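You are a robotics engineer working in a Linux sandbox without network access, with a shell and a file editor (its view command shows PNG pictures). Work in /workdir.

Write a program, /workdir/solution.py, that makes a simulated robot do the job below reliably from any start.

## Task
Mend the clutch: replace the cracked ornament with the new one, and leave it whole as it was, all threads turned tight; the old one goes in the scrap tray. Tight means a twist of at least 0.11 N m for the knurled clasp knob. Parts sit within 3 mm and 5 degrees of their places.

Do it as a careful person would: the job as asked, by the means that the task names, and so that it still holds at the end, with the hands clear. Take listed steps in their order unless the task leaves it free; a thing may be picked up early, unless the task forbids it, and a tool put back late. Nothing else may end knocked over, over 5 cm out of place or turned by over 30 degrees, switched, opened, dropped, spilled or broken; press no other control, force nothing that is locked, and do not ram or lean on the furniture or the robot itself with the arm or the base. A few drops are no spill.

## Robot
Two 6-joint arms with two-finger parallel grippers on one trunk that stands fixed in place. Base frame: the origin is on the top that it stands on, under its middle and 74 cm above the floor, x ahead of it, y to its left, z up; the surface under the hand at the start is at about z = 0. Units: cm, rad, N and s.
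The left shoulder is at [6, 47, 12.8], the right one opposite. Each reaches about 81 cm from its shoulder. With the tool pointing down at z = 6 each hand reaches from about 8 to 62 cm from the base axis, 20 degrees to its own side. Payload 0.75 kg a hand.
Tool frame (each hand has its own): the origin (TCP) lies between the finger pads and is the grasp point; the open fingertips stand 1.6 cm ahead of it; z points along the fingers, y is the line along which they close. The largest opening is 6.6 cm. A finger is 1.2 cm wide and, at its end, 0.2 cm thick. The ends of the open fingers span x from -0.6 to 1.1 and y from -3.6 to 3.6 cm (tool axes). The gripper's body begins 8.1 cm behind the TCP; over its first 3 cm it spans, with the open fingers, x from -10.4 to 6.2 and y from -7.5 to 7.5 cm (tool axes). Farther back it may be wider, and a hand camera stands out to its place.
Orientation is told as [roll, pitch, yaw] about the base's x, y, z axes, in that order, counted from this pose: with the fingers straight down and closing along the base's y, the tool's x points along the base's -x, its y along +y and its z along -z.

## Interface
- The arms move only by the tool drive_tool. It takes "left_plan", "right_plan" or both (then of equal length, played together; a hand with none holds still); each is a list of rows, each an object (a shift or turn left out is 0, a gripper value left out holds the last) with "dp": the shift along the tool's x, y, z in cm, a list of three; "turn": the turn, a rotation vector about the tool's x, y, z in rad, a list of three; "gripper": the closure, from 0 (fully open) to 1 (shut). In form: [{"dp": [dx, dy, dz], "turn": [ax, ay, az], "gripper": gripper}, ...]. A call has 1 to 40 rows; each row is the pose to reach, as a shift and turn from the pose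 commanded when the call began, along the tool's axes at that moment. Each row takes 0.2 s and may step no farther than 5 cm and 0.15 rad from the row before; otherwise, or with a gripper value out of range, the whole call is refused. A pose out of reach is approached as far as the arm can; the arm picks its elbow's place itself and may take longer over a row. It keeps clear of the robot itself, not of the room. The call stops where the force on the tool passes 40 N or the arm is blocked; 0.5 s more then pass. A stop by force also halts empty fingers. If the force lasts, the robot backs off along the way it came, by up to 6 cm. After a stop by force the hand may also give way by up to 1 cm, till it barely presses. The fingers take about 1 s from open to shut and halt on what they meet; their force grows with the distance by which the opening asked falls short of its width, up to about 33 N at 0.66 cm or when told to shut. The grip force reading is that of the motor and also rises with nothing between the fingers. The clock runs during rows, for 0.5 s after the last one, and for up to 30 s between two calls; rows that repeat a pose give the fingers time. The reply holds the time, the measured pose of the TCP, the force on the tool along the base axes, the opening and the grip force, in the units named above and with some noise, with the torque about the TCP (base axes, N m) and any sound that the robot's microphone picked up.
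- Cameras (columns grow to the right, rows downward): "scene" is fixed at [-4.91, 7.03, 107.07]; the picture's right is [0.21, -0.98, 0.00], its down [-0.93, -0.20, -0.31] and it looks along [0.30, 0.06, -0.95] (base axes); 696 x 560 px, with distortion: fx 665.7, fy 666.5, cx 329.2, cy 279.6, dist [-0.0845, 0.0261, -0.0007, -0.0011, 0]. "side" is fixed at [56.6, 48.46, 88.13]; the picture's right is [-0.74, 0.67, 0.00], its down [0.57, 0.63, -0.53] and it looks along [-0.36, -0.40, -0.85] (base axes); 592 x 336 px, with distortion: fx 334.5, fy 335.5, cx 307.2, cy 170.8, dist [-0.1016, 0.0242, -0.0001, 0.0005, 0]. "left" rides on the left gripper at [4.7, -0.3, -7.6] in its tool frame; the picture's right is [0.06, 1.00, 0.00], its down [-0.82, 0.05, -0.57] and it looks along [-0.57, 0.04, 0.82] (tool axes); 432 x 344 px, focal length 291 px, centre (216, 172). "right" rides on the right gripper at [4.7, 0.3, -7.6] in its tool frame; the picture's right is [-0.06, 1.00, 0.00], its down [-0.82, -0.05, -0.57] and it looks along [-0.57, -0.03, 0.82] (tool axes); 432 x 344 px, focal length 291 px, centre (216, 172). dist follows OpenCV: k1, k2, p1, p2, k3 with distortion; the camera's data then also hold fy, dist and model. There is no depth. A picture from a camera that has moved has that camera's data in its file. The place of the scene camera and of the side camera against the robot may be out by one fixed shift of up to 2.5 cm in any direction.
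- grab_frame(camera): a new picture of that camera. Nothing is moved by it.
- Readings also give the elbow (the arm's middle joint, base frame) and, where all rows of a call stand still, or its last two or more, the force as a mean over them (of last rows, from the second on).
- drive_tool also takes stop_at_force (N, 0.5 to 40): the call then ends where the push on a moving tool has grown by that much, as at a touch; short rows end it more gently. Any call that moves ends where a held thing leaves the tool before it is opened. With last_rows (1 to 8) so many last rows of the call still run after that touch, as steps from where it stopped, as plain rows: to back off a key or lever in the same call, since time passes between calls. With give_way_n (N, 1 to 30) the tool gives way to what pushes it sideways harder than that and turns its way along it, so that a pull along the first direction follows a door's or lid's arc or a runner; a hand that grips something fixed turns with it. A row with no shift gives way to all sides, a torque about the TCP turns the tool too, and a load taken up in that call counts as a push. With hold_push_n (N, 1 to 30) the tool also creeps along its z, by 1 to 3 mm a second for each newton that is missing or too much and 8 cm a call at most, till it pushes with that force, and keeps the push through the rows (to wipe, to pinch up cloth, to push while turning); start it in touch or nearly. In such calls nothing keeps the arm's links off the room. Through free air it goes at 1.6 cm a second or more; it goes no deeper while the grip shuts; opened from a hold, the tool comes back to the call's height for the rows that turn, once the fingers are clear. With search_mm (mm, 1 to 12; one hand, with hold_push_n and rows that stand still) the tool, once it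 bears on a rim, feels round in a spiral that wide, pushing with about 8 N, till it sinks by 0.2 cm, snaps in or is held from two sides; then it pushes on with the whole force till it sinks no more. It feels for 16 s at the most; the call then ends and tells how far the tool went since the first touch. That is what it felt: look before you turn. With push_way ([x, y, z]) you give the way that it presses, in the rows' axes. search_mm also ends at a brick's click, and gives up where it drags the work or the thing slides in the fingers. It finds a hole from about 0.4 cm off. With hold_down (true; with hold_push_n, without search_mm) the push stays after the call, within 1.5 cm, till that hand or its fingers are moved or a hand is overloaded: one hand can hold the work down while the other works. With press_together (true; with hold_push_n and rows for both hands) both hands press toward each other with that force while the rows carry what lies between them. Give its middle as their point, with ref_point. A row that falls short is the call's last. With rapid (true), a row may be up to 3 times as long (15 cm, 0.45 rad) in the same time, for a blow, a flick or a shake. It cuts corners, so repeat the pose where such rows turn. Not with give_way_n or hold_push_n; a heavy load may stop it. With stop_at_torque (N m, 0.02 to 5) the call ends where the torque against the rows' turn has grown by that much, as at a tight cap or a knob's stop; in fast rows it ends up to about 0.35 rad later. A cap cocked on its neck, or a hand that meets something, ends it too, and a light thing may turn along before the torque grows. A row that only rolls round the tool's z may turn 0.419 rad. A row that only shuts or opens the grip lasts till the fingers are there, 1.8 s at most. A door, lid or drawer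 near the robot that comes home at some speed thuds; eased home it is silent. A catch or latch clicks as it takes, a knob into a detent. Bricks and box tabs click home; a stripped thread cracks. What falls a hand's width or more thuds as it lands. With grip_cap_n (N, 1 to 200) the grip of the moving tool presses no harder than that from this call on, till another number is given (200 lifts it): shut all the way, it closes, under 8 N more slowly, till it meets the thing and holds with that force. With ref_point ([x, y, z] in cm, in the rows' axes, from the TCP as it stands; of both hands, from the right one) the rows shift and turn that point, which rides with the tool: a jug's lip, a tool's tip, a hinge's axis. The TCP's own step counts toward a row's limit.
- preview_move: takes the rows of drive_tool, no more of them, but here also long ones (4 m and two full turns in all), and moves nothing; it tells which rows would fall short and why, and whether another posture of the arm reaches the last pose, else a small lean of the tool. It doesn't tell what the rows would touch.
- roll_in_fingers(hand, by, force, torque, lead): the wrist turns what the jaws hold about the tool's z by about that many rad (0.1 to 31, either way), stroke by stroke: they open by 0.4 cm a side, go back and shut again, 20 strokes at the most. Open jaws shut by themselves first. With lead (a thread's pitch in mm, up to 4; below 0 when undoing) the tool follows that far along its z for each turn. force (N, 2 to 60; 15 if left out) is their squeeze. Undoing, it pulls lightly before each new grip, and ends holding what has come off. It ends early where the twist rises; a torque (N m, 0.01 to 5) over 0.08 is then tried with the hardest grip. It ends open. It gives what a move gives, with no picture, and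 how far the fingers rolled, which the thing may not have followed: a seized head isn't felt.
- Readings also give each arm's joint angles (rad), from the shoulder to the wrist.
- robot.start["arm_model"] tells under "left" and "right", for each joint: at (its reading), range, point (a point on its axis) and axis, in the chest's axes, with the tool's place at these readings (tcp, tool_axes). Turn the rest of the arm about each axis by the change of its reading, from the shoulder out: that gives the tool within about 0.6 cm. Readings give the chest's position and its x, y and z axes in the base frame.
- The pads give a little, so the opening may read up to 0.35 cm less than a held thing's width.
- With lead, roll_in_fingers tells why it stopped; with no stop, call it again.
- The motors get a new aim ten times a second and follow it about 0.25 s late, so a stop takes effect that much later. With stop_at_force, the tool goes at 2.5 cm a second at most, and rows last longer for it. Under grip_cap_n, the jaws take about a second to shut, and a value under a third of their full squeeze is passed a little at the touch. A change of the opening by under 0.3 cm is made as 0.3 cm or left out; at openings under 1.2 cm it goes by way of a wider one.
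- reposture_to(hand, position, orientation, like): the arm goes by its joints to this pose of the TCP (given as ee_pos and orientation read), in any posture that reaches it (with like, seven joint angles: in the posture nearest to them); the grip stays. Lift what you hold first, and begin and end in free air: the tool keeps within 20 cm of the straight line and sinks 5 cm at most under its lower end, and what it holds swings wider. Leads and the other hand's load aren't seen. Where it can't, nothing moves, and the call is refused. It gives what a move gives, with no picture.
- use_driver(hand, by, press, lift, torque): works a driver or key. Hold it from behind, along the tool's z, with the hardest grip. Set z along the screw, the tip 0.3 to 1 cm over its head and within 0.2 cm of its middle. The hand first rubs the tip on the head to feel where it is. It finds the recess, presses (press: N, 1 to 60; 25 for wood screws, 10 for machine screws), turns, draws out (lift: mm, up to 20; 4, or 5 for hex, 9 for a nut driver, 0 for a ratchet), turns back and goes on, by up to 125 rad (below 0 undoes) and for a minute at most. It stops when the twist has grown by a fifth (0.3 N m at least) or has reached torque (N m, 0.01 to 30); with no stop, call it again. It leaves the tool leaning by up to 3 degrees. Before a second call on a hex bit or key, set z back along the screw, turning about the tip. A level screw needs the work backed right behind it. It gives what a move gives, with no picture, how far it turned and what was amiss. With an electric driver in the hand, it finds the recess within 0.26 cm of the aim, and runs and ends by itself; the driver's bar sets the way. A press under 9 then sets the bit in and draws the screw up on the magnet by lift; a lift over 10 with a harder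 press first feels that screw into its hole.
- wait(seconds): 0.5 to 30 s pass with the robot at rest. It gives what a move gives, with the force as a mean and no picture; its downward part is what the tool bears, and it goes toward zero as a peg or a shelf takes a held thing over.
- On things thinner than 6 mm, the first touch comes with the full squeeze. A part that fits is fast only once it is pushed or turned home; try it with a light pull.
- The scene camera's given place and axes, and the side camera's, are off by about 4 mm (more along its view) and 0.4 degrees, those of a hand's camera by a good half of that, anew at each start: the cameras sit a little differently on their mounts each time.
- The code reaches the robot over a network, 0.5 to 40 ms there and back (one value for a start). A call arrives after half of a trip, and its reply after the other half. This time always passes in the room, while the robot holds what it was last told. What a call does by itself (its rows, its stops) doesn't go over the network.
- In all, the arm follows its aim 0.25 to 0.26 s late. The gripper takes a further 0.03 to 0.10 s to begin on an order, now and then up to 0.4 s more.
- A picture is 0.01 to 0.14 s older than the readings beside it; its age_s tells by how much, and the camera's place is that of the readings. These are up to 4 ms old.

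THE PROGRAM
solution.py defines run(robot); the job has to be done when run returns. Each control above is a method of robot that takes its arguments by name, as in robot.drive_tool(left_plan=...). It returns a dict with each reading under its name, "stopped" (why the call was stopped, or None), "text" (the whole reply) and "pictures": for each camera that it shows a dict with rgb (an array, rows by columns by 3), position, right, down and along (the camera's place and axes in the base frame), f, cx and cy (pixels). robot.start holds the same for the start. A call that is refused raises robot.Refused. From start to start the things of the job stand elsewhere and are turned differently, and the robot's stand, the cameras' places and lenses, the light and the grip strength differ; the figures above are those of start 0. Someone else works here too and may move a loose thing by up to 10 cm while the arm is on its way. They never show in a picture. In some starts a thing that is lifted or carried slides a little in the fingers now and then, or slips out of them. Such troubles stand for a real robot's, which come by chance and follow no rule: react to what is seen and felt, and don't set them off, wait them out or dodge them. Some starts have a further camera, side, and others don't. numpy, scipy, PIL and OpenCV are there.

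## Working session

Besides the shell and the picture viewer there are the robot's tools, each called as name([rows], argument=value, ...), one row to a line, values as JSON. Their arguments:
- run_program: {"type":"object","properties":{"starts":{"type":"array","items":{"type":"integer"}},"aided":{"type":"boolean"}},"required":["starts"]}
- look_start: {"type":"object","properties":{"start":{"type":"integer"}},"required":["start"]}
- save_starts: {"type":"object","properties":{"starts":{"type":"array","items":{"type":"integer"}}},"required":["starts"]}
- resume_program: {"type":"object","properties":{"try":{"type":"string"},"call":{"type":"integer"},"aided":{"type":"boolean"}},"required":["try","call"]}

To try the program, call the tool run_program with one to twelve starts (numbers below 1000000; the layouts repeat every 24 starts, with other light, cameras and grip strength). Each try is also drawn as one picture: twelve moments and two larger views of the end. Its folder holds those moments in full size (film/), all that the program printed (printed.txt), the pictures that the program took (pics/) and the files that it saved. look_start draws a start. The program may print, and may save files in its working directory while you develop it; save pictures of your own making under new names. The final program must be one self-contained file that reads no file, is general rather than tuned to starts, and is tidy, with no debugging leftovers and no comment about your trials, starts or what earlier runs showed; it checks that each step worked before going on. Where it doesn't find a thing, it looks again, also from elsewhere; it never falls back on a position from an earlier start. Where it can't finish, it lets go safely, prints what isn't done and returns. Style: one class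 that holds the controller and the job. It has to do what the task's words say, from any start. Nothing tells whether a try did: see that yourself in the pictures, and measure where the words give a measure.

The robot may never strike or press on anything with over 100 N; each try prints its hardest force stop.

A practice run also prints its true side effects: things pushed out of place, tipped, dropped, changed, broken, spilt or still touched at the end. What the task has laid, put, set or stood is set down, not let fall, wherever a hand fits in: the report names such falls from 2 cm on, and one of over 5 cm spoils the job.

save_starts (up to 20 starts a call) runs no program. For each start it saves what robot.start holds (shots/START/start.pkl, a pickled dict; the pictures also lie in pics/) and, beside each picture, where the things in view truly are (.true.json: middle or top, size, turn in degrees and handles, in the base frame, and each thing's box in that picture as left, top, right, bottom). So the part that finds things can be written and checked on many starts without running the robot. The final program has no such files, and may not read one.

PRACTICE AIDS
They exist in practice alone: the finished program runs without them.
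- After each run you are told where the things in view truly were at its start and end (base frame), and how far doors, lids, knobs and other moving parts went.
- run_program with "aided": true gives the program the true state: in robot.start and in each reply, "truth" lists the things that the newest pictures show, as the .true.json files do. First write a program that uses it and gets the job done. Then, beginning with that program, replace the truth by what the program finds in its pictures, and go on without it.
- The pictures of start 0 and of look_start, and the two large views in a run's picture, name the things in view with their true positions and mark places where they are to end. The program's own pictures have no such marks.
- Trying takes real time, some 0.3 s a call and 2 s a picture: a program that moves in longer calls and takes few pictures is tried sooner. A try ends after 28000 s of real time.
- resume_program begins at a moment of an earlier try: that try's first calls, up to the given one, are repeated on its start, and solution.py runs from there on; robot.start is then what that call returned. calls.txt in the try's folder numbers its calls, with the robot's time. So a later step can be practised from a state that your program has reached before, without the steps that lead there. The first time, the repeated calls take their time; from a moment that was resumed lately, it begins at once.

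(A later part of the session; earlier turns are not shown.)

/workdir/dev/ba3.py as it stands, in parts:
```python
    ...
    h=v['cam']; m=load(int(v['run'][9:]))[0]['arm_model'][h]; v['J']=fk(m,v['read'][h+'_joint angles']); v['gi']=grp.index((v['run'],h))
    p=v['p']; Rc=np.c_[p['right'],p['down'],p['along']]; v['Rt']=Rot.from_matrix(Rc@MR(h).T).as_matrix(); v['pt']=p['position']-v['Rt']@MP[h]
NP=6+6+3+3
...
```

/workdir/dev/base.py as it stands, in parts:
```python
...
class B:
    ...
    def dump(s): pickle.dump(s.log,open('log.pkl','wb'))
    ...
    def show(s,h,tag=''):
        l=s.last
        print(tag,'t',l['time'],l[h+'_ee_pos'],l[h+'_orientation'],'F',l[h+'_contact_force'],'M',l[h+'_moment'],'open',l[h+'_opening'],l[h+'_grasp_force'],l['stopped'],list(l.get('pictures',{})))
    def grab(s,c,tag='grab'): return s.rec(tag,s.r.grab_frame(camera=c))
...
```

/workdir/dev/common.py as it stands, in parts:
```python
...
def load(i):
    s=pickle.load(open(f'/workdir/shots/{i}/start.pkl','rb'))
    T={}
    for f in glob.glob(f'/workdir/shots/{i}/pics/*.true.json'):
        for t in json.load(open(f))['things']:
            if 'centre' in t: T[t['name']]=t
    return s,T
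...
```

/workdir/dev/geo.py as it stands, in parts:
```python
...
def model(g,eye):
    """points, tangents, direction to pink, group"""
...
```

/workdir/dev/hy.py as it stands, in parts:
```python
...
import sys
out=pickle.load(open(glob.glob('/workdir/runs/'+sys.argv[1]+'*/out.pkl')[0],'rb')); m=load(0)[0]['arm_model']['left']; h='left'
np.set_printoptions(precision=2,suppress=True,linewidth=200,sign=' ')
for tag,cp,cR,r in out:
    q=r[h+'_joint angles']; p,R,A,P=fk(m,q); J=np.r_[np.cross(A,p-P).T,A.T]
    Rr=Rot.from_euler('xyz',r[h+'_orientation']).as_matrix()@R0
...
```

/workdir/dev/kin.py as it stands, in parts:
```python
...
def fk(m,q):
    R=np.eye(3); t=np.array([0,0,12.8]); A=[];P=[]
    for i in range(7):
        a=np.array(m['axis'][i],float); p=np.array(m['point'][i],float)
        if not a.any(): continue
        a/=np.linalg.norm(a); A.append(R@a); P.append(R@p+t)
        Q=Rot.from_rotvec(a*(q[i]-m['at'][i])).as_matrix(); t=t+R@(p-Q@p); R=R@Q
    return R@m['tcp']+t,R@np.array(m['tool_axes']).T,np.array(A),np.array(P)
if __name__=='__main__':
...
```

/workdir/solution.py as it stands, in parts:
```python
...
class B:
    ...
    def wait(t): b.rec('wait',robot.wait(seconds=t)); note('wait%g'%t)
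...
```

View /workdir/dev/g0.png

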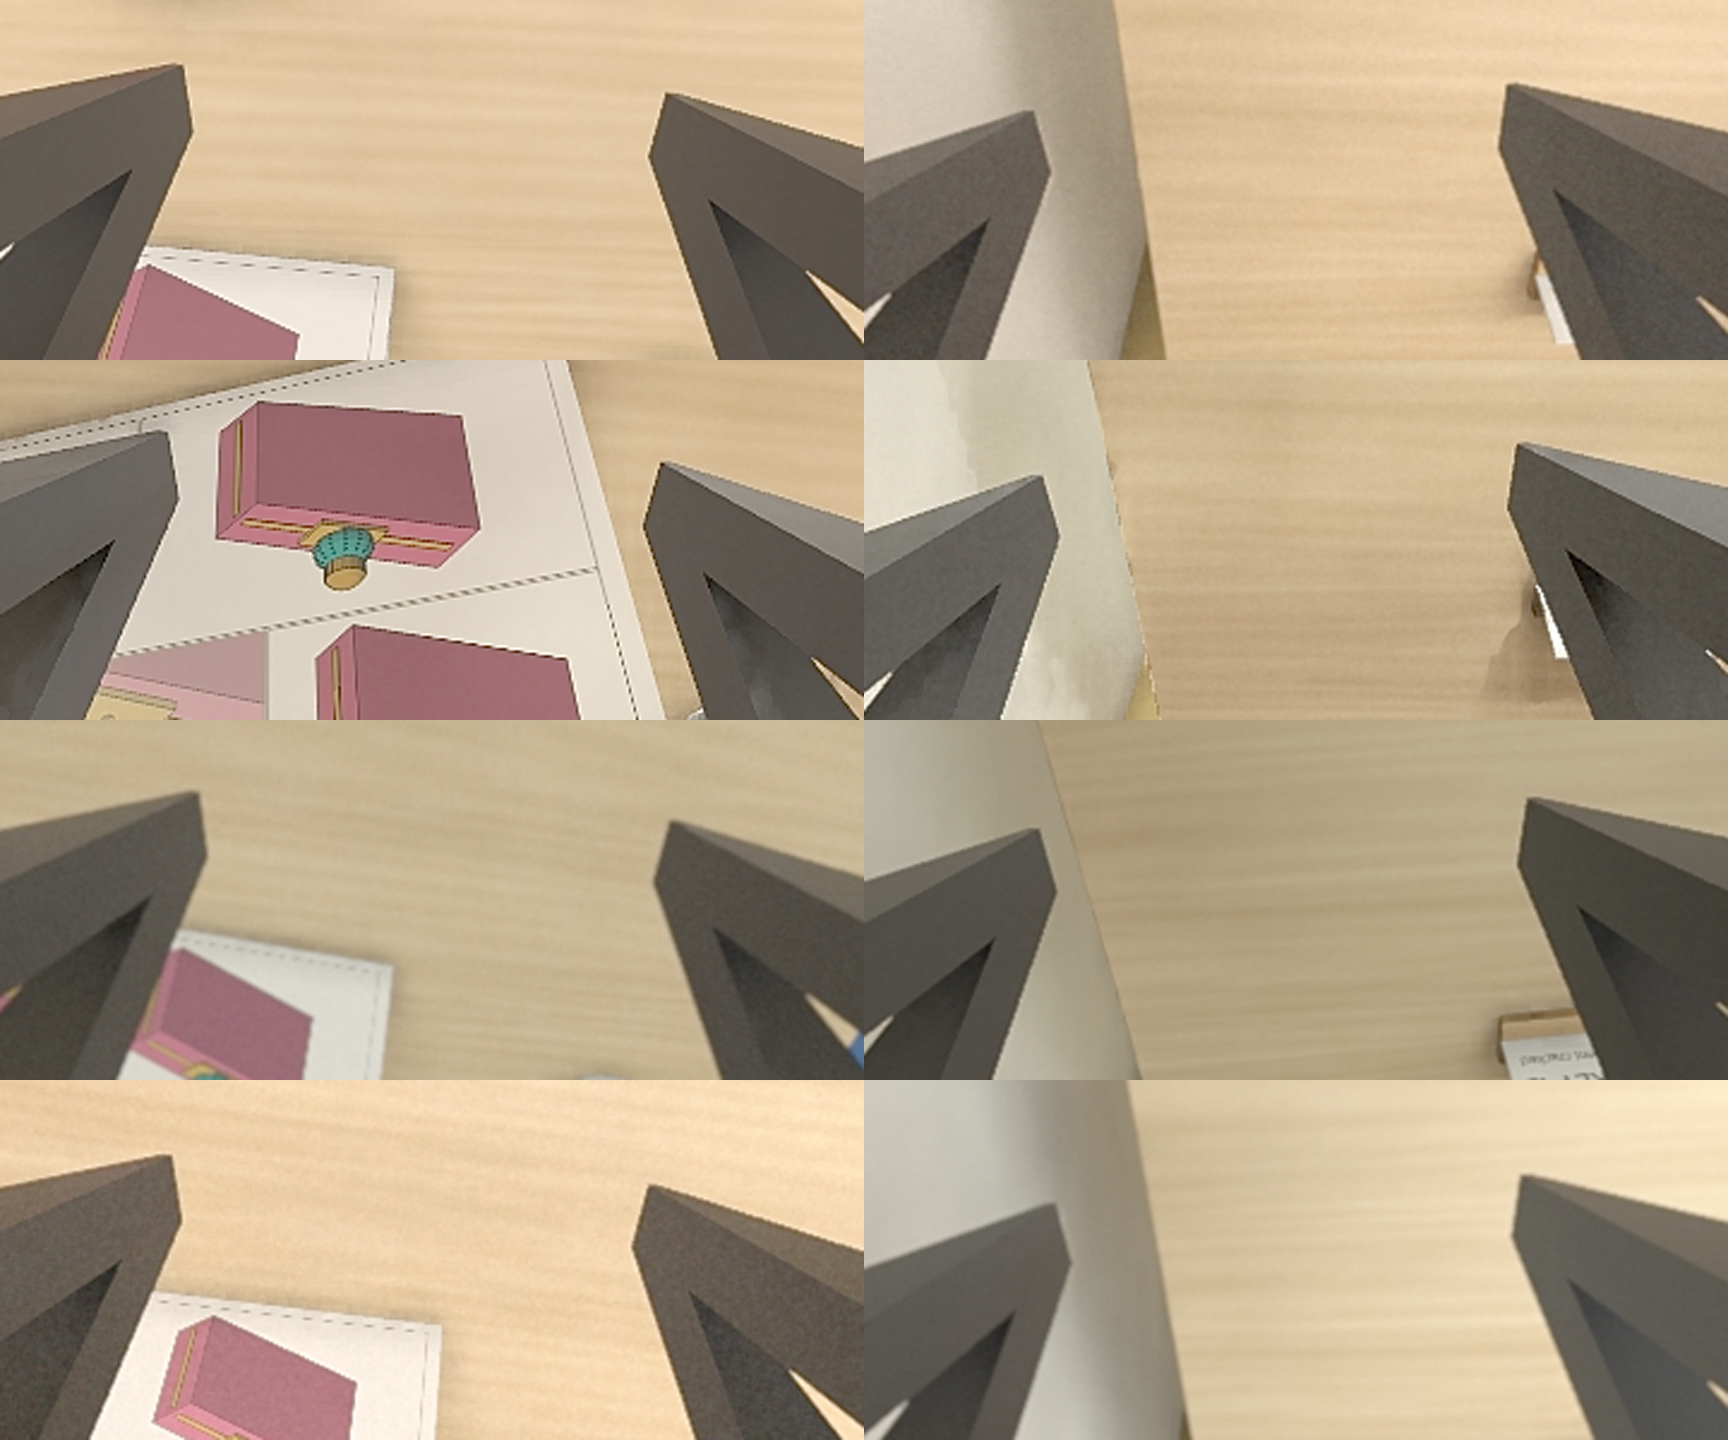

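View /workdir/dev/g1.png

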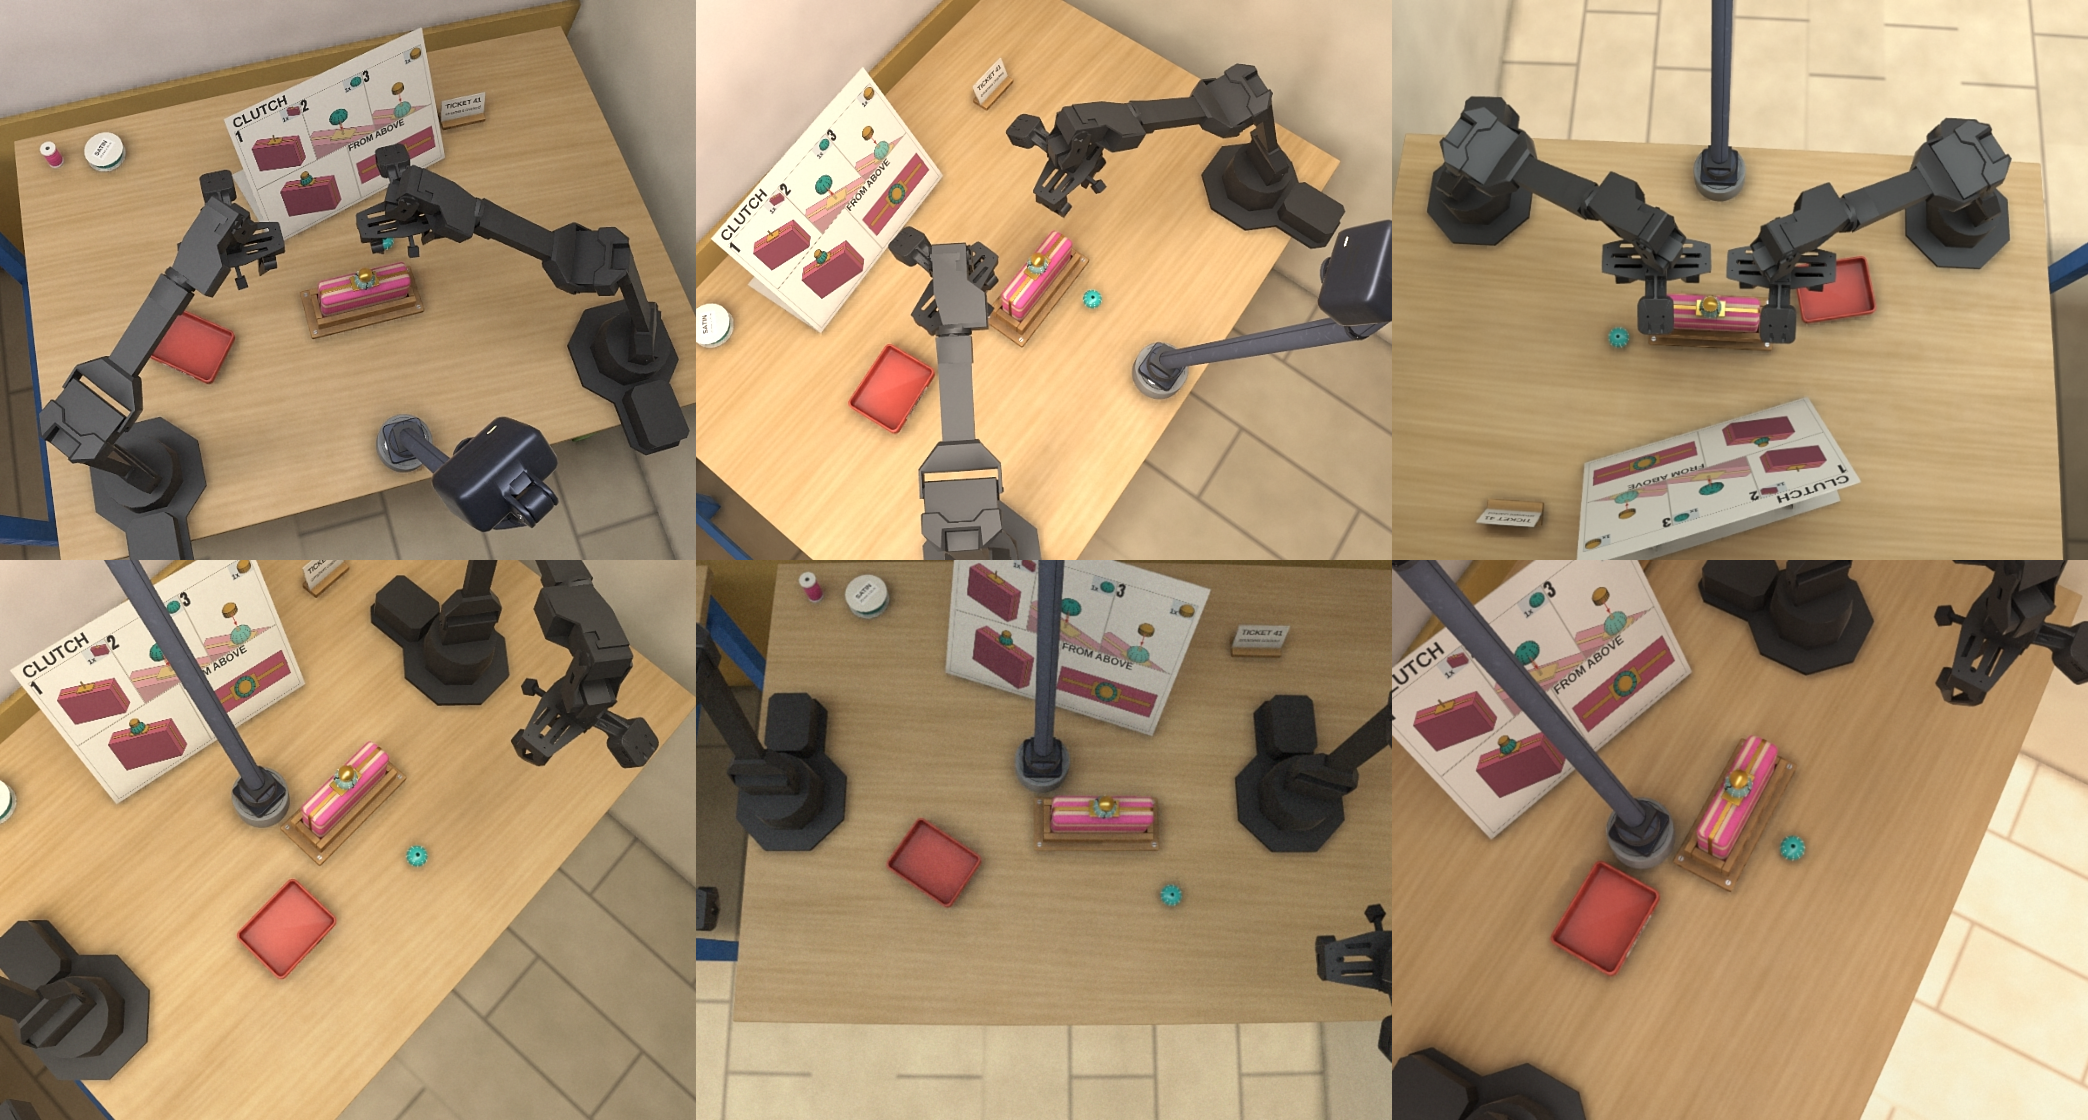

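```bash
mkdir -p /workdir/src; cd /workdir/src; cat > a_prims.py <<'EOF'
"""Replace the cracked ornament on a box clutch and screw its clasp knob back on.

Units are cm, rad and N; poses are 4 x 4 matrices. The joint readings are only roughly true, so
each arm is calibrated on pictures of the clutch and then steered by what its own camera sees.
"""
from types import SimpleNamespace

import cv2
import numpy as np
from numpy.linalg import inv, norm, solve
from scipy.ndimage import map_coordinates
from scipy.spatial.transform import Rotation

# The clutch, in its own frame: x along it, z up from the table, the stud on the z axis.
HALF_LENGTH, HALF_WIDTH, TOP, FILLET = 8.426, 2.365, 11.58, 0.738
PLATE = (2.452, 1.326, 12.1)
TOP_STRIPES = ((-1.015, -1), (0.345, 1), (1.261, -1), (1.837, 1))
SIDE_STRIPES = ((10.261, 1), (8.978, -1), (5.308, 1))
STUD_TOP = 14.8

# The outline of an open finger, in the tool frame.
FINGER = np.array([(1.0, 6.0, -2.0), (0.6, 3.3, 1.6), (-0.6, 3.3, 1.6), (-0.6, 3.3, -3.0)])


def pose(shift=(0, 0, 0), turn=(0, 0, 0)):
    """The pose with this position and rotation vector."""
    result = np.eye(4)
    result[:3, :3] = cv2.Rodrigues(np.array(turn, float))[0]
    result[:3, 3] = shift
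    return result


def turn_of(frame):
    return Rotation.from_matrix(frame[:3, :3]).as_rotvec()


def apply(frame, points):
    return np.asarray(points, float) @ frame[:3, :3].T + frame[:3, 3]


def camera_pose(picture):
    frame = pose(picture['position'])
    axes = np.column_stack([picture[key] for key in ('right', 'down', 'along')])
    frame[:3, :3] = Rotation.from_matrix(axes).as_matrix()
    return frame


def project(picture, points):
    """Pixels of points that are given in the camera's frame."""
    x, y = np.moveaxis(points[..., :2] / np.maximum(points[..., 2:], 0.1), -1, 0)
    if 'dist' in picture:
        k1, k2, p1, p2, k3 = picture['dist']
        r2 = x * x + y * y
        gain = 1 + r2 * (k1 + r2 * (k2 + r2 * k3))
        x, y = (x * gain + 2 * p1 * x * y + p2 * (r2 + 2 * x * x),
                y * gain + 2 * p2 * x * y + p1 * (r2 + 2 * y * y))
    return np.stack([picture['cx'] - 0.5 + picture['f'] * x,
                     picture['cy'] - 0.5 + picture.get('fy', picture['f']) * y], axis=-1)


def sample(image, pixels):
    return map_coordinates(image, [pixels[..., 1], pixels[..., 0]], order=1, mode='nearest')


def edge(start, end, inward, count):
    """Points on a straight edge, as rows of [point, direction along it, direction inward]."""
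    start, end = np.array(start, float), np.array(end, float)
    steps = (np.arange(count) + 0.5) / count
    return np.array([[start + step * (end - start), end - start, inward] for step in steps])


def finger_edges(eye):
    """The outline of the two open fingers."""
    rows = []
    for side in (-1, 1):
        outer, near, far, back = FINGER * (1, side, 1)
        rows += [edge(near, outer, (-1, 0, 0), 10), edge(near, far, (0, side, 0), 10),
                 edge(far, back, (1, 0, 0), 14)]
    return np.concatenate(rows)


def fit_edges(picture, image, model, place, prior, widths, usable=None):
    """Fit the parameters x of `place(x)`, a thing's pose in the camera, to edges in `image`.

    `model(eye)` lists the edges seen from a point; `image` rises toward their inside. `prior` is
    the covariance of x about zero, and `widths` are the search ranges in pixels, round by round.
    """
    x, information = np.zeros(len(prior)), inv(prior)
    size = np.array(image.shape[::-1])
    for width in widths:
        frame = place(x)
        points, along, inward = model(inv(frame)[:3, 3]).transpose(1, 0, 2)
        pixels = project(picture, apply(frame, points))
        normals = (project(picture, apply(frame, points + 1e-3 * along)) - pixels)[:, ::-1] * (1, -1)
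        inside = project(picture, apply(frame, points + 1e-3 * inward)) - pixels
        normals *= (np.sign((inside * normals).sum(1)) / (norm(normals, axis=1) + 1e-12))[:, None]
        offsets = np.arange(-width - 1, width + 1.1, 0.5)
        profiles = sample(image, pixels[:, None] + offsets[:, None] * normals[:, None])
        slopes = profiles[:, 2:] - profiles[:, :-2]
        peaks = slopes[:, 1:-1].argmax(1) + 1
        before, peak, after = (slopes[np.arange(len(peaks)), peaks + k] for k in (-1, 0, 1))
        finer = 0.25 * (before - after) / np.minimum(before + after - 2 * peak, -1e-9)
        shifts = offsets[peaks + 1] + np.clip(finer, -0.5, 0.5)
        found = pixels + shifts[:, None] * normals
        seen = ((pixels > 3) & (pixels < size - 4)).all(1)
        if usable is not None:
            seen &= usable(apply(frame, points), found)
        good = seen & (peak > 1) & (abs(shifts) < width)

        def misses(x):
            return ((project(picture, apply(place(x), points)) - found) * normals).sum(1)[good]

        slope = np.column_stack([misses(x + step) - misses(x) for step in np.eye(len(x)) * 1e-5]) / 1e-5
        for _ in range(4):
            miss = misses(x)
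            weighted = slope.T / (1 + (4 * miss / width) ** 2) / (0.3 * width) ** 2
            curvature = information + weighted @ slope
            x = x - solve(curvature, information @ x + weighted @ miss)
    hits = int((abs(misses(x)) < 0.8).sum())
    return SimpleNamespace(x=x, covariance=inv(curvature), hits=hits, share=hits / max(seen.sum(), 1),
                           misses=misses(x), found=found[good], points=points[good], normals=normals[good], pixels=pixels[seen])
EOF
cat > /workdir/dev/fing.py <<'EOF'
import sys; sys.path.insert(0,'/workdir/src')
from common import *
import a_prims as P
from a_prims import *
from scipy.optimize import least_squares
R0=np.diag([-1.,1,-1])
np.set_printoptions(precision=3,suppress=True,linewidth=180)
D=[]
for i in range(40):
    s,T=load(i)
    for h in ('left','right'):
        p=s['pictures'][h]; tool=pose(s[h+'_ee_pos']); tool[:3,:3]=Rotation.from_euler('xyz',s[h+'_orientation']).as_matrix()@R0
        M=inv(tool)@camera_pose(p); im=-cv2.GaussianBlur(p['rgb'].max(2).astype(np.float32),(0,0),.7)/8
        D.append(dict(i=i,h=h,p=p,M=M,im=im))
# initial corners from pixels of start 0 left
M=D[0]['M']
def back(u,v,y):
    r=M[:3,:3]@[(u-215.5)/291.3,(v-171.5)/291.3,1]; return M[:3,3]+r*(y-M[1,3])/r[1]
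F=np.array([back(40,110,-5.0),back(116,97,-3.3),back(120,125,-3.3),back(82,212,-3.3)])*(1,-1,1); print(F)
P.FINGER=F
prior=np.diag(np.r_[.2,.2,.3,.004,.004,.004]**2)
for it in range(6):
    obs=[]
    for d in D:
        f=fit_edges(d['p'],d['im'],P.finger_edges,lambda x:inv(d['M']@pose(x[:3],x[3:])),prior,(16,8,4,2,2)); d['f']=f
    X=np.array([d['f'].x for d in D]); sh=np.array([d['f'].share for d in D])
    print(it,'mean',X.mean(0),'std',X.std(0),'share',sh.mean().round(2),sh.min().round(2),'med miss',np.median(abs(np.concatenate([d['f'].misses for d in D]))).round(3))
    # refit the finger, with the mean mount error taken out
    F0=P.FINGER.copy(); base=P.finger_edges(None)[:,0]
    for d in D: d['ix']=[int(norm(base-q,axis=1).argmin()) for q in d['f'].points]
    def mk(v):
        F=F0.copy(); F[0,0]+=v[0]; F[1,0]+=v[1]; F[1:3,2]+=v[2]; F[2,0]+=v[3]; F[3,0]+=v[4]; F[1:,1]+=0; F[1,2]+=v[5]; return F
    def res(v):
        P.FINGER=mk(v); pts=P.finger_edges(None)[:,0]; r=[]
        for d in D:
            x=d['f'].x-X.mean(0); fr=inv(d['M']@pose(x[:3],x[3:]))
            r.append(((project(d['p'],apply(fr,pts[d['ix']]))-d['f'].found)*d['f'].normals).sum(1))
        return np.r_[np.concatenate(r),v[5]*30]
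    v=least_squares(res,np.zeros(6),loss='soft_l1').x; P.FINGER=mk(v); print(P.FINGER.ravel())
for d in D:
    if d['i'] in (0,10,16,21): print(d['i'],d['h'],d['M'][:3,:3]@d['f'].x[:3],np.degrees(d['M'][:3,:3]@d['f'].x[3:]),np.sqrt(np.diag(d['f'].covariance))[:3],d['f'].share)
print(sh.round(2))
for h in ('left','right'): print(h,np.mean([d['f'].x for d in D if d['h']==h],0))
EOF
cd /workdir/dev; python3 fing.py; python3 ba3.py | grep -E "^\('0"
```

```text
[[ 1.21   5.    -0.102]
 [ 1.159  3.3    1.292]
 [ 0.169  3.3    1.298]
 [-0.359  3.3   -2.433]]
0 mean [-0.024 -0.162 -0.37  -0.004 -0.     0.   ] std [0.134 0.131 0.287 0.001 0.002 0.002] share 0.79 0.56 med miss 0.286
[ 0.959  5.    -0.102  0.897  3.3    1.5   -0.142  3.3    1.511 -0.782  3.3   -2.433]
1 mean [-0.019 -0.013 -0.016 -0.002 -0.    -0.   ] std [0.121 0.122 0.279 0.002 0.004 0.003] share 0.98 0.81 med miss 0.128
[ 0.955  5.    -0.102  0.895  3.3    1.509 -0.141  3.3    1.521 -0.806  3.3   -2.433]
2 mean [-0.019  0.     0.    -0.    -0.    -0.   ] std [0.12  0.122 0.278 0.002 0.004 0.003] share 0.98 0.82 med miss 0.12
[ 0.955  5.    -0.102  0.895  3.3    1.509 -0.142  3.3    1.521 -0.806  3.3   -2.433]
3 mean [-0.019 -0.     0.    -0.    -0.    -0.   ] std [0.12  0.122 0.278 0.002 0.004 0.003] share 0.98 0.82 med miss 0.119
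[ 0.955  5.    -0.102  0.895  3.3    1.509 -0.142  3.3    1.521 -0.806  3.3   -2.433]
4 mean [-0.019 -0.     0.    -0.    -0.    -0.   ] std [0.12  0.122 0.278 0.002 0.004 0.003] share 0.98 0.82 med miss 0.119
[ 0.955  5.    -0.102  0.895  3.3    1.509 -0.142  3.3    1.521 -0.806  3.3   -2.433]
5 mean [-0.019 -0.     0.    -0.    -0.    -0.   ] std [0.12  0.122 0.278 0.002 0.004 0.003] share 0.98 0.82 med miss 0.119
[ 0.955  5.    -0.102  0.895  3.3    1.509 -0.142  3.3    1.521 -0.806  3.3   -2.433]
0 left [-0.264  0.088  0.108] [ 0.258 -0.125  0.082] [0.025 0.028 0.01 ] 0.9411764705882353
0 right [ 0.035  0.127 -0.035] [-0.473 -0.014 -0.289] [0.027 0.029 0.011] 0.9852941176470589
10 left [ 0.129  0.062 -0.092] [0.117 0.169 0.329] [0.026 0.03  0.011] 1.0
10 right [-0.174 -0.274  0.436] [0.116 0.004 0.202] [0.023 0.026 0.009] 1.0
16 left [ 0.257  0.273 -0.364] [-0.056  0.126 -0.289] [0.027 0.031 0.011] 1.0
16 right [-0.241 -0.025  0.176] [-0.25  -0.174  0.148] [0.025 0.028 0.01 ] 0.9558823529411765
21 left [ 0.24   0.14  -0.408] [-0.085  0.174  0.126] [0.028 0.031 0.011] 0.9852941176470589
21 right [-0.016 -0.219  0.01 ] [ 0.072 -0.148  0.093] [0.025 0.028 0.01 ] 0.9852941176470589
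[0.94 0.99 0.99 0.99 1.   1.   0.96 0.94 0.96 1.   1.   1.   0.91 1.   0.93 1.   0.93 1.   1.   1.   1.   1.   1.   0.97 0.96 1.   0.9  1.   1.   0.97 0.97 1.   1.   0.96 1.
 1.   0.99 0.97 0.99 1.   0.97 1.   0.99 0.99 0.97 1.   0.97 0.96 0.99 1.   0.96 0.97 1.   1.   0.99 0.97 1.   1.   1.   0.99 0.85 1.   1.   0.99 0.99 1.   0.97 0.93 0.99 0.99
 0.99 0.99 1.   1.   0.91 1.   0.82 0.99 0.96 1.  ]
left [ 0.031 -0.001 -0.011 -0.    -0.003 -0.002]
right [-0.069  0.     0.011 -0.     0.003  0.001]
('008_start0', 'left') dq [-0.93 -0.52 -0.09  2.8   1.8  -4.62] mount [-0.17  0.03 -0.02] [ 0.27 -0.17  0.07] off [-0.72 -0.29  0.29] flex [0.34 0.09 0.25]
('008_start10', 'left') dq [-0.35 -0.24  0.06  1.97 -2.19  1.08] mount [ 0.09 -0.05 -0.13] [ 0.02  0.15 -0.02] off [ 0.47 -0.35  0.12] flex [ 0.09 -0.07  0.38]
('008_start16', 'left') dq [ 1.25  4.76  1.77 -2.65  3.43  0.3 ] mount [ 0.29  0.24 -0.35] [-0.3  -0.32 -0.06] off [-0.9  -0.84 -0.47] flex [-1.99 -4.69  1.94]
('008_start16', 'right') dq [ 1.28  0.61 -0.05 -3.31  0.53 -3.42] mount [-0.31  0.02  0.01] [ 0.09 -0.02 -0.06] off [-0.04 -0.05  0.42] flex [-0.01 -0.76  0.47]
('008_start21', 'left') dq [-0.61 -0.52 -0.25  2.22  1.66 -0.43] mount [ 0.31  0.06 -0.43] [-0.21 -0.08  0.  ] off [-0.56 -0.34  0.32] flex [0.21 0.01 0.25]
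('008_start21', 'right') dq [ 0.03 -0.47  0.05  0.67  1.27 -0.9 ] mount [-0.04 -0.19  0.04] [ 0.12 -0.24  0.01] off [-0.53  0.26  0.28] flex [ 0.23 -0.33  0.43]
```

```bash
cd /workdir/dev; cat > col.py <<'EOF'
import sys; sys.path.insert(0,'/workdir/src')
from common import *
from a_prims import *
np.set_printoptions(precision=2,suppress=True,linewidth=180)
S={}
def lr(c): c=c+8.; return np.array([np.log(c[1]/c[0]),np.log(c[2]/c[1]),c.max()-8])
for i in range(40):
    s,T=load(i)
    for cam in ('scene','side','left','right'):
        p=s['pictures'].get(cam)
        if p is None: continue
        im=cv2.GaussianBlur(p['rgb'],(0,0),.7).astype(float); a=np.log((im[...,1]+8)/(im[...,0]+8)); b=np.log((im[...,2]+8)/(im[...,1]+8))
        w=(a<-.05)&(a>-.45)&(b<-.22)&(b>-.75)&(im.max(2)>90)
        if w.sum()>3000: S.setdefault((cam,'wood'),[]).append(lr(np.median(im[w],0)))
        f=[f for f in glob.glob(f'/workdir/shots/{i}/pics/*{cam}.true.json')]
        for t in json.load(open(f[0]))['things']:
            if 'box' not in t: continue
            l,tp,r,bt=[int(round(v)) for v in t['box']]; sl=np.s_[max(tp,0):bt,max(l,0):r]; A,B,I=a[sl].ravel(),b[sl].ravel(),im[sl].reshape(-1,3)
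            if len(A)<30: continue
            k={'box clutch':B,'scrap tray':-A,'ornament':A,'cracked ornament':A,'knurled clasp knob':-B,'leaflet':I.min(1)}.get(t['name'])
            if k is None: continue
            S.setdefault((cam,t['name']),[]).append(lr(np.median(I[k>np.quantile(k,.8)],0)))
for k in sorted(S,key=lambda k:k[::-1]):
    v=np.array(S[k]); print(k,len(v),'a',np.quantile(v[:,0],[0,.1,.5,.9,1]),'b',np.quantile(v[:,1],[0,.1,.5,.9,1]),'v',np.quantile(v[:,2],[0,.5,1]))
EOF
python3 col.py; cat /workdir/shots/0/pics/*scene.true.json | head -c 1500
```

```text
('left', 'box clutch') 23 a [-0.89 -0.87 -0.82 -0.75 -0.72] b [0.3  0.33 0.4  0.44 0.46] v [137. 223. 253.]
('right', 'box clutch') 21 a [-0.9  -0.85 -0.81 -0.77 -0.76] b [0.23 0.34 0.39 0.45 0.47] v [159. 219. 252.]
('scene', 'box clutch') 39 a [-0.85 -0.81 -0.76 -0.7  -0.66] b [0.18 0.25 0.33 0.39 0.44] v [117. 203. 251.]
('side', 'box clutch') 39 a [-0.91 -0.88 -0.76 -0.68 -0.61] b [0.06 0.16 0.26 0.34 0.38] v [ 77. 171. 237.]
('left', 'cracked ornament') 9 a [0.16 0.17 0.22 0.24 0.25] b [-0.15 -0.12 -0.09 -0.05 -0.02] v [127.5 150.  161. ]
('right', 'cracked ornament') 18 a [0.13 0.14 0.2  0.22 0.22] b [-0.17 -0.16 -0.1  -0.07 -0.04] v [ 93.   138.25 163.  ]
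('scene', 'cracked ornament') 40 a [0.07 0.09 0.14 0.17 0.25] b [-0.2  -0.16 -0.11 -0.06 -0.03] v [ 78. 142. 182.]
('side', 'cracked ornament') 40 a [-0.09  0.06  0.16  0.21  0.23] b [-0.22 -0.15 -0.09 -0.04  0.  ] v [ 55.  131.5 184.5]
('left', 'knurled clasp knob') 6 a [-0.51 -0.5  -0.35 -0.28 -0.26] b [-0.99 -0.97 -0.92 -0.81 -0.8 ] v [138.  167.5 174.5]
('right', 'knurled clasp knob') 15 a [-0.55 -0.45 -0.31 -0.28 -0.28] b [-1.04 -0.96 -0.92 -0.85 -0.68] v [132. 170. 214.]
('scene', 'knurled clasp knob') 40 a [-0.39 -0.36 -0.3  -0.26 -0.23] b [-1.03 -0.97 -0.91 -0.85 -0.75] v [102. 159. 193.]
('side', 'knurled clasp knob') 39 a [-0.45 -0.38 -0.32 -0.25 -0.23] b [-1.01 -0.98 -0.85 -0.69 -0.59] v [105.  160.  205.5]
('left', 'leaflet') 32 a [-0.11 -0.07 -0.05 -0.02  0.01] b [-0.15 -0.12 -0.08 -0.04 -0.01] v [135. 220. 255.]
('right', 'leaflet') 29 a [-0.53 -0.09 -0.04 -0.01  0.  ] b [-0.14 -0.13 -0.08 -0.04  0.03] v [136. 216. 255.]
('scene', 'leaflet') 32 a [-0.11 -0.08 -0.04 -0.01 -0.  ] b [-0.15 -0.14 -0.08 -0.04 -0.01] v [119.  213.5 255. ]
('side', 'leaflet') 32 a [-0.18 -0.1  -0.06 -0.01  0.01] b [-0.18 -0.15 -0.08 -0.03 -0.02] v [134. 209. 254.]
('left', 'ornament') 8 a [0.39 0.75 0.92 1.01 1.02] b [-0.15 -0.13 -0.06 -0.02 -0.01] v [ 94.  154.5 167.5]
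('right', 'ornament') 12 a [0.76 0.91 1.01 1.07 1.07] b [-0.14 -0.11 -0.06 -0.01 -0.01] v [121.  152.5 179. ]
('scene', 'ornament') 40 a [0.72 0.87 0.97 1.03 1.07] b [-0.15 -0.1  -0.06 -0.02  0.01] v [ 78. 162. 204.]
('side', 'ornament') 40 a [0.63 0.67 0.84 0.95 1.04] b [-0.17 -0.13 -0.07 -0.02 -0.01] v [ 92.   158.25 203.  ]
('left', 'scrap tray') 27 a [-1.01 -0.95 -0.88 -0.81 -0.8 ] b [-0.27 -0.24 -0.16 -0.09 -0.08] v [117.5 150.  183. ]
('right', 'scrap tray') 3 a [-0.94 -0.93 -0.88 -0.87 -0.86] b [-0.34 -0.33 -0.31 -0.21 -0.19] v [117. 138. 182.]
('scene', 'scrap tray') 38 a [-0.94 -0.88 -0.81 -0.74 -0.72] b [-0.28 -0.2  -0.15 -0.1  -0.08] v [ 65. 152. 211.]
('side', 'scrap tray') 37 a [-1.03 -0.93 -0.85 -0.77 -0.68] b [-0.32 -0.25 -0.2  -0.12 -0.07] v [ 63. 140. 207.]
('left', 'wood') 40 a [-0.25 -0.23 -0.19 -0.15 -0.14] b [-0.41 -0.37 -0.33 -0.28 -0.25] v [146. 195. 232.]
('right', 'wood') 40 a [-0.25 -0.21 -0.19 -0.15 -0.13] b [-0.41 -0.37 -0.33 -0.27 -0.24] v [141.  187.5 215. ]
('scene', 'wood') 40 a [-0.25 -0.22 -0.18 -0.16 -0.14] b [-0.39 -0.36 -0.32 -0.29 -0.25] v [105.  189.5 227. ]
('side', 'wood') 40 a [-0.37 -0.22 -0.18 -0.14 -0.13] b [-0.4  -0.37 -0.32 -0.28 -0.26] v [116.  189.5 238. ]
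{"time_s": 0.0, "things": [{"name": "ornament", "centre": [36.8, -8.2, 1.0], "size": [3.8, 3.8, 2.0], "yaw": -28.0, "tilt": 0, "foot_top_z": [0.0, 2.0], "box": [444, 254, 466, 277]}, {"name": "knurled clasp knob", "centre": [19.0, 10.0, 15.1], "size": [2.5, 2.5, 2.0], "yaw": -90.0, "tilt": 0, "foot_top_z": [14.1, 16.0], "box": [321, 314, 339, 333]}, {"name": "cracked ornament", "centre": [19.0, 10.0, 13.1], "size": [3.8, 3.8, 2.0], "yaw": -90.0, "tilt": 0, "foot_top_z": [12.1, 14.1], "box": [317, 314, 344, 340]}, {"name": "scrap tray", "top": [30.2, 29.9, 0.4], "size": [12.4, 9.4], "yaw": -72.0}, {"name": "scrap tray", "centre": [30.2, 29.9, 1.3], "size": [14.0, 11.0, 2.5], "yaw": -72.0, "tilt": 0, "foot_top_z": [0.0, 2.5], "box": [185, 223, 272, 294]}, {"name": "box clutch", "centre": [19.0, 10.0, 8.0], "size": [17.0, 4.8, 13.6], "yaw": -90.0, "tilt": 0, "foot_top_z": [1.2, 14.8], "box": [273, 305, 387, 366]}, {"name": "leaflet", "centre": [61.6, 14.7, 13.3], "size": [42.0, 19.3, 26.5], "yaw": -95.0, "tilt": 0, "foot_top_z": [0.0, 26.5], "box": [226, -26, 504, 194]}, {"name": "ribbon reel", "centre": [65.8, 55.0, 1.3], "size": [8.4, 8.4, 2.6], "yaw": -40.0, "tilt": 0, "foot_top_z": [0.0, 2.6], "box": [135, 44, 171, 84]}]}
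```

```bash
cd /workdir/src; cat > main.py <<'EOF'
"""Replace the cracked ornament on a box clutch and screw its clasp knob back on.

Units are cm, rad and N; poses are 4 x 4 matrices. The joint readings are only roughly true, so
each arm is calibrated on pictures of the clutch and then steered by what its own camera sees.
"""
from itertools import product
from types import SimpleNamespace

import cv2
import numpy as np
from numpy.linalg import inv, norm, solve
from scipy.linalg import block_diag
from scipy.ndimage import map_coordinates
from scipy.spatial.transform import Rotation

# The clutch, in its own frame: x along it, z up its stud, the origin on the plate at the stud's foot.
PLATE_HEIGHT, PLATE_X, PLATE_Y = 12.1, 2.452, 1.326
HALF_LENGTH, HALF_WIDTH, TOP, FILLET = 8.426, 2.365, -0.52, 0.738
TOP_STRIPES = ((-1.015, 0.345), (1.261, 1.837))
SIDE_STRIPES = ((-1.839, 1), (-3.122, -1), (-6.792, 1))
STUD_LENGTH, THREAD_LENGTH, PITCH = 2.7, 0.5, 0.08
TRAY_SIZE, TRAY_FLOOR = (14.0, 11.0), 0.4

# The loose parts are solids of revolution, 2 cm high: (radius, height) about their middles.
HALF_HEIGHT = 1.0
ORNAMENT_PROFILE = [(0.8 + np.cos(angle), np.sin(angle)) for angle in np.linspace(-1.57, 1.57, 15)]
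KNOB_PROFILE = [(0.7, -1.0), (1.225, -0.7), (1.225, 0.35), (1.05, 0.4), (0.9, 0.6), (0.65, 0.8),
                (0.35, 0.92), (0.01, 0.96)]

# The gripper, in the tool frame: the outline of an open finger, and boxes round the whole hand.
FINGER = np.array([(0.955, 5.0, -0.1), (0.895, 3.3, 1.51), (-0.142, 3.3, 1.52), (-0.806, 3.3, -2.43)])
HAND_BOXES = (((-0.6, -3.7, 0.0), (1.1, 3.7, 1.6)), ((-1.2, -5.5, -4.0), (1.5, 5.5, -1.5)),
              ((-3.0, -7.5, -12.0), (3.0, 7.5, -7.0)), ((-10.4, -2.8, -14.0), (6.2, 2.8, -8.1)))
FULL_OPENING = 6.6
TRAVEL_HEIGHT = 20.5
STROKE = 5.2

# Colours, as ranges of log(green / red), log(blue / green) and brightness.
COLOURS = {
    'pink': ((-2.0, 0.08, 50), (-0.5, 1.0, 255)),
    'red': ((-2.0, -0.5, 40), (-0.55, 0.03, 255)),
    'turquoise': ((0.45, -0.3, 45), (3.0, 0.2, 255)),
    'teal': ((0.06, -0.3, 60), (0.45, 0.08, 255)),
    'gold': ((-0.65, -3.0, 50), (-0.05, -0.62, 255)),
    'wood': ((-0.33, -0.52, 60), (-0.08, -0.2, 255)),
    'paper': ((-0.15, -0.19, 100), (0.06, 0.06, 255)),
}


# ---------------------------------------------------------------------------------- geometry

def pose(shift=(0, 0, 0), turn=(0, 0, 0)):
    """The pose with this position and rotation vector."""
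    result = np.eye(4)
    result[:3, :3] = cv2.Rodrigues(np.array(turn, float))[0]
    result[:3, 3] = shift
    return result


def nudged(frame, change):
    """A pose after a shift and a turn along its own axes."""
    return frame @ pose(change[:3], change[3:])


def raised(frame, height):
    return pose((0, 0, height)) @ frame


def turn_of(frame):
    return Rotation.from_matrix(frame[:3, :3]).as_rotvec()


def apply(frame, points):
    return np.asarray(points, float) @ frame[:3, :3].T + frame[:3, 3]


def spread(shift, turn):
    """The covariance of a pose with these standard deviations."""
    return np.diag(np.r_[np.broadcast_to(shift, 3), np.broadcast_to(turn, 3)] ** 2)


def hand_pose(point, yaw, lean, held=(0, 0, 0)):
    """The tool pose that has `held` at `point`, pointing down and by `lean` toward `yaw`."""
    return pose(point, (0, 0, yaw)) @ pose(turn=(0, np.pi - lean, 0)) @ pose(-np.array(held))


def box_distance(points, frame, half_size):
    """The signed distance of points from a box."""
    beyond = abs(apply(inv(frame), points)) - half_size
    return norm(np.maximum(beyond, 0), axis=-1) + np.minimum(beyond.max(-1), 0)


def chain(arm, angles):
    """The tool pose at these joint angles, and each joint's axis and a point on it."""
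    frame, axes, points = arm.chest, [], []
    for axis, point, angle in zip(arm.axes, arm.points, angles - arm.zero):
        axes.append(frame[:3, :3] @ axis)
        points.append(apply(frame, point))
        step = pose(turn=axis * angle)
        step[:3, 3] = point - step[:3, :3] @ point
        frame = frame @ step
    return frame @ arm.tool, np.array(axes), np.array(points)


def forward(arm, angles):
    return chain(arm, angles)[0]


def inverse(arm, target, angles):
    """The joint angles near `angles` that bring the tool closest to the pose `target`."""
    for _ in range(20):
        frame, axes, points = chain(arm, angles)
        miss = np.r_[(target - frame)[:3, 3] / 30, turn_of(target @ frame.T)]
        if norm(miss) < 1e-5:
            break
        slope = np.hstack([np.cross(axes, frame[:3, 3] - points) / 30, axes])
        step = solve(slope @ slope.T + 1e-4 * np.eye(6), slope @ miss)
        angles = angles + step / max(1, 2 * abs(step).max())
    return angles


def bearing(arm, point):
    """The direction in which the arm reaches out to a point."""
    return np.arctan2(point[1] - arm.points[0][1], point[0] - arm.points[0][0])


def posture(arm, target):
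    """Joint angles for the pose `target`, well clear of the arm's limits, or None."""
    waist = -bearing(arm, target[:3, 3])
    roll = np.angle(np.exp(1j * (np.arctan2(-target[0, 1], target[1, 1]) + waist)))
    angles = inverse(arm, target, np.array([waist, 0.2, 1.4, 0, 1.5, roll]))
    easy = angles[2] > 0.35 and abs(angles[3]) < 1.1 and 0.45 < angles[4] < 2.05 and abs(angles[5]) < 2.85
    return angles if easy and abs(forward(arm, angles) - target).max() < 0.01 else None


def line(arm, start, end, step):
    """Joint angles along a straight tool path, along which the last joint turns evenly."""
    first, last = (forward(arm, np.r_[angles[:5], 0]) for angles in (start, end))
    shift, turn = (last - first)[:3, 3], turn_of(inv(first) @ last)
    count = int(max(norm(shift) / step, (norm(turn) + abs(end[5] - start[5])) / 0.13)) + 1
    path = []
    for share in np.arange(1, count) / count:
        guess = start + share * (end - start)
        angles = inverse(arm, pose(share * shift) @ first @ pose(turn=share * turn), np.r_[guess[:5], 0])
        path.append(angles + np.r_[np.zeros(5), guess[5]])
    return path + [end]


# ------------------------------------------------------------------------------------ vision

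def camera_pose(picture):
    frame = pose(picture['position'])
    axes = np.column_stack([picture[key] for key in ('right', 'down', 'along')])
    frame[:3, :3] = Rotation.from_matrix(axes).as_matrix()
    return frame


def project(picture, points):
    """Pixels of points that are given in the camera's frame."""
    x, y = np.moveaxis(np.clip(points[..., :2] / np.maximum(points[..., 2:], 0.01), -1.4, 1.4), -1, 0)
    if 'dist' in picture:
        k1, k2, p1, p2, k3 = picture['dist']
        r2 = x * x + y * y
        gain = 1 + r2 * (k1 + r2 * (k2 + r2 * k3))
        x, y = (x * gain + 2 * p1 * x * y + p2 * (r2 + 2 * x * x),
                y * gain + 2 * p2 * x * y + p1 * (r2 + 2 * y * y))
    return np.stack([picture['cx'] - 0.5 + picture['f'] * x,
                     picture['cy'] - 0.5 + picture.get('fy', picture['f']) * y], axis=-1)


def sample(image, pixels):
    return map_coordinates(image, [pixels[..., 1], pixels[..., 0]], order=1, mode='nearest')


def channels(picture):
    """Red, green and blue, lightly smoothed."""
    return np.moveaxis(cv2.GaussianBlur(picture['rgb'].astype(np.float32), (0, 0), 0.7), -1, 0)


def overhead(picture, camera, centre, reach, cell):
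    """The picture redrawn as a map of the level plane through `centre`."""
    count = int(reach / cell)
    ticks = np.arange(-count, count + 1) * cell
    points = np.dstack(np.meshgrid(ticks, ticks, 0)) + centre
    pixels = project(picture, apply(inv(camera), points)).astype(np.float32)
    red, green, blue = (cv2.remap(channel, pixels, None, cv2.INTER_LINEAR) for channel in channels(picture))
    tints = np.dstack([np.log((green + 8) / (red + 8)), np.log((blue + 8) / (green + 8)),
                       np.max([red, green, blue], axis=0)])
    return SimpleNamespace(points=points, tints=tints, cell=cell)


def coloured(view, colour):
    low, high = COLOURS[colour]
    return ((view.tints >= low) & (view.tints <= high)).all(-1).astype(np.uint8)


def disc(view, radius):
    return cv2.getStructuringElement(cv2.MORPH_ELLIPSE, (2 * round(radius / view.cell) + 1,) * 2)


def patches(view, colour, smallest, largest):
    """Middles of the patches of a colour, the largest first, leaving out those printed on paper."""
    mask = cv2.morphologyEx(coloured(view, colour), cv2.MORPH_CLOSE, disc(view, 0.6))
    count, labels, stats, _ = cv2.connectedComponentsWithStats(mask)
    areas, paper, found = stats[:, cv2.CC_STAT_AREA] * view.cell ** 2, coloured(view, 'paper'), []
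    for label in sorted(range(1, count), key=lambda label: -areas[label]):
        if smallest < areas[label] < largest:
            patch = (labels == label).astype(np.uint8)
            around = cv2.dilate(patch, disc(view, 2.5)) > patch
            if paper[around].mean() < 0.2 and coloured(view, 'wood')[around].mean() > 0.1:
                found.append(view.points[patch > 0].mean(0))
    return found


def match(view, evidence, shape, reach, yaws):
    """The score and level pose at which the pattern `shape(x, y)` fits the map of evidence best."""
    count = int(reach / view.cell)
    x, y = np.meshgrid(*[np.arange(-count, count + 1) * view.cell] * 2)
    best = (-np.inf, None)
    for yaw in yaws:
        pattern = shape(x * np.cos(yaw) + y * np.sin(yaw), y * np.cos(yaw) - x * np.sin(yaw))
        scores = cv2.matchTemplate(evidence.astype(np.float32), pattern.astype(np.float32), cv2.TM_CCORR)
        _, score, _, (column, row) = cv2.minMaxLoc(scores / abs(pattern).sum())
        if score > best[0]:
            best = score, pose(view.points[row + count, column + count], (0, 0, yaw))
    return best


def clutch_pattern(x, y):
    """The clutch from above: positive where it is pink, negative where it is not."""
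    pink = (abs(x) < HALF_LENGTH) & (abs(y) < HALF_WIDTH) & ((abs(x) > PLATE_X) | (abs(y) > 1.9))
    for low, high in TOP_STRIPES:
        pink &= (y < low) | (y > high)
    return 2.0 * pink - ((abs(x) < HALF_LENGTH + 1.2) & (abs(y) < HALF_WIDTH + 0.5))


def tray_pattern(x, y):
    beyond = np.maximum(abs(x) - TRAY_SIZE[0] / 2, abs(y) - TRAY_SIZE[1] / 2)
    return 2.0 * (beyond < 0) - (beyond < 2)


def edge(start, end, inward, count):
    """Points on a straight edge, as rows of [point, direction along it, direction inward]."""
    start, end = np.array(start, float), np.array(end, float)
    return np.array([[start + step * (end - start), end - start, inward]
                     for step in (np.arange(count) + 0.5) / count])


def grazing(centre, eye, side):
    """In a plane: the outward normal where a ray from `eye` grazes a fillet round `centre`."""
    way = np.subtract(eye, centre)
    angle = np.arctan2(way[1], way[0]) - side * np.arccos(min(FILLET / norm(way), 1))
    return np.array([np.cos(angle), np.sin(angle)])


def clutch_edges(eye):
    """The borders of the clutch's pink cloth as seen from `eye`, but for those its parts may hide."""
    rows = []
    for side in (-1, 1):
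        for stripe in TOP_STRIPES:
            for y, way in zip(stripe, (-1, 1)):
                rows.append(edge((side * 2.9, y, TOP), (side * 7.5, y, TOP), (0, way, 0), 12))
        y, z = side * PLATE_Y, TOP * (side * eye[1] > PLATE_Y)
        rows.append(edge((-2.25, y, z), (2.25, y, z), (0, side, 0), 14))
        x, z = side * PLATE_X, TOP * (side * eye[0] > PLATE_X)
        rows.append(edge((x, 0.5, z), (x, 1.2, z), (side, 0, 0), 4))
        if side * eye[1] < HALF_WIDTH - 0.3:
            centre = (side * (HALF_WIDTH - FILLET), TOP - FILLET)
            normal = grazing(centre, eye[1:], side)
            y, z = centre + FILLET * normal
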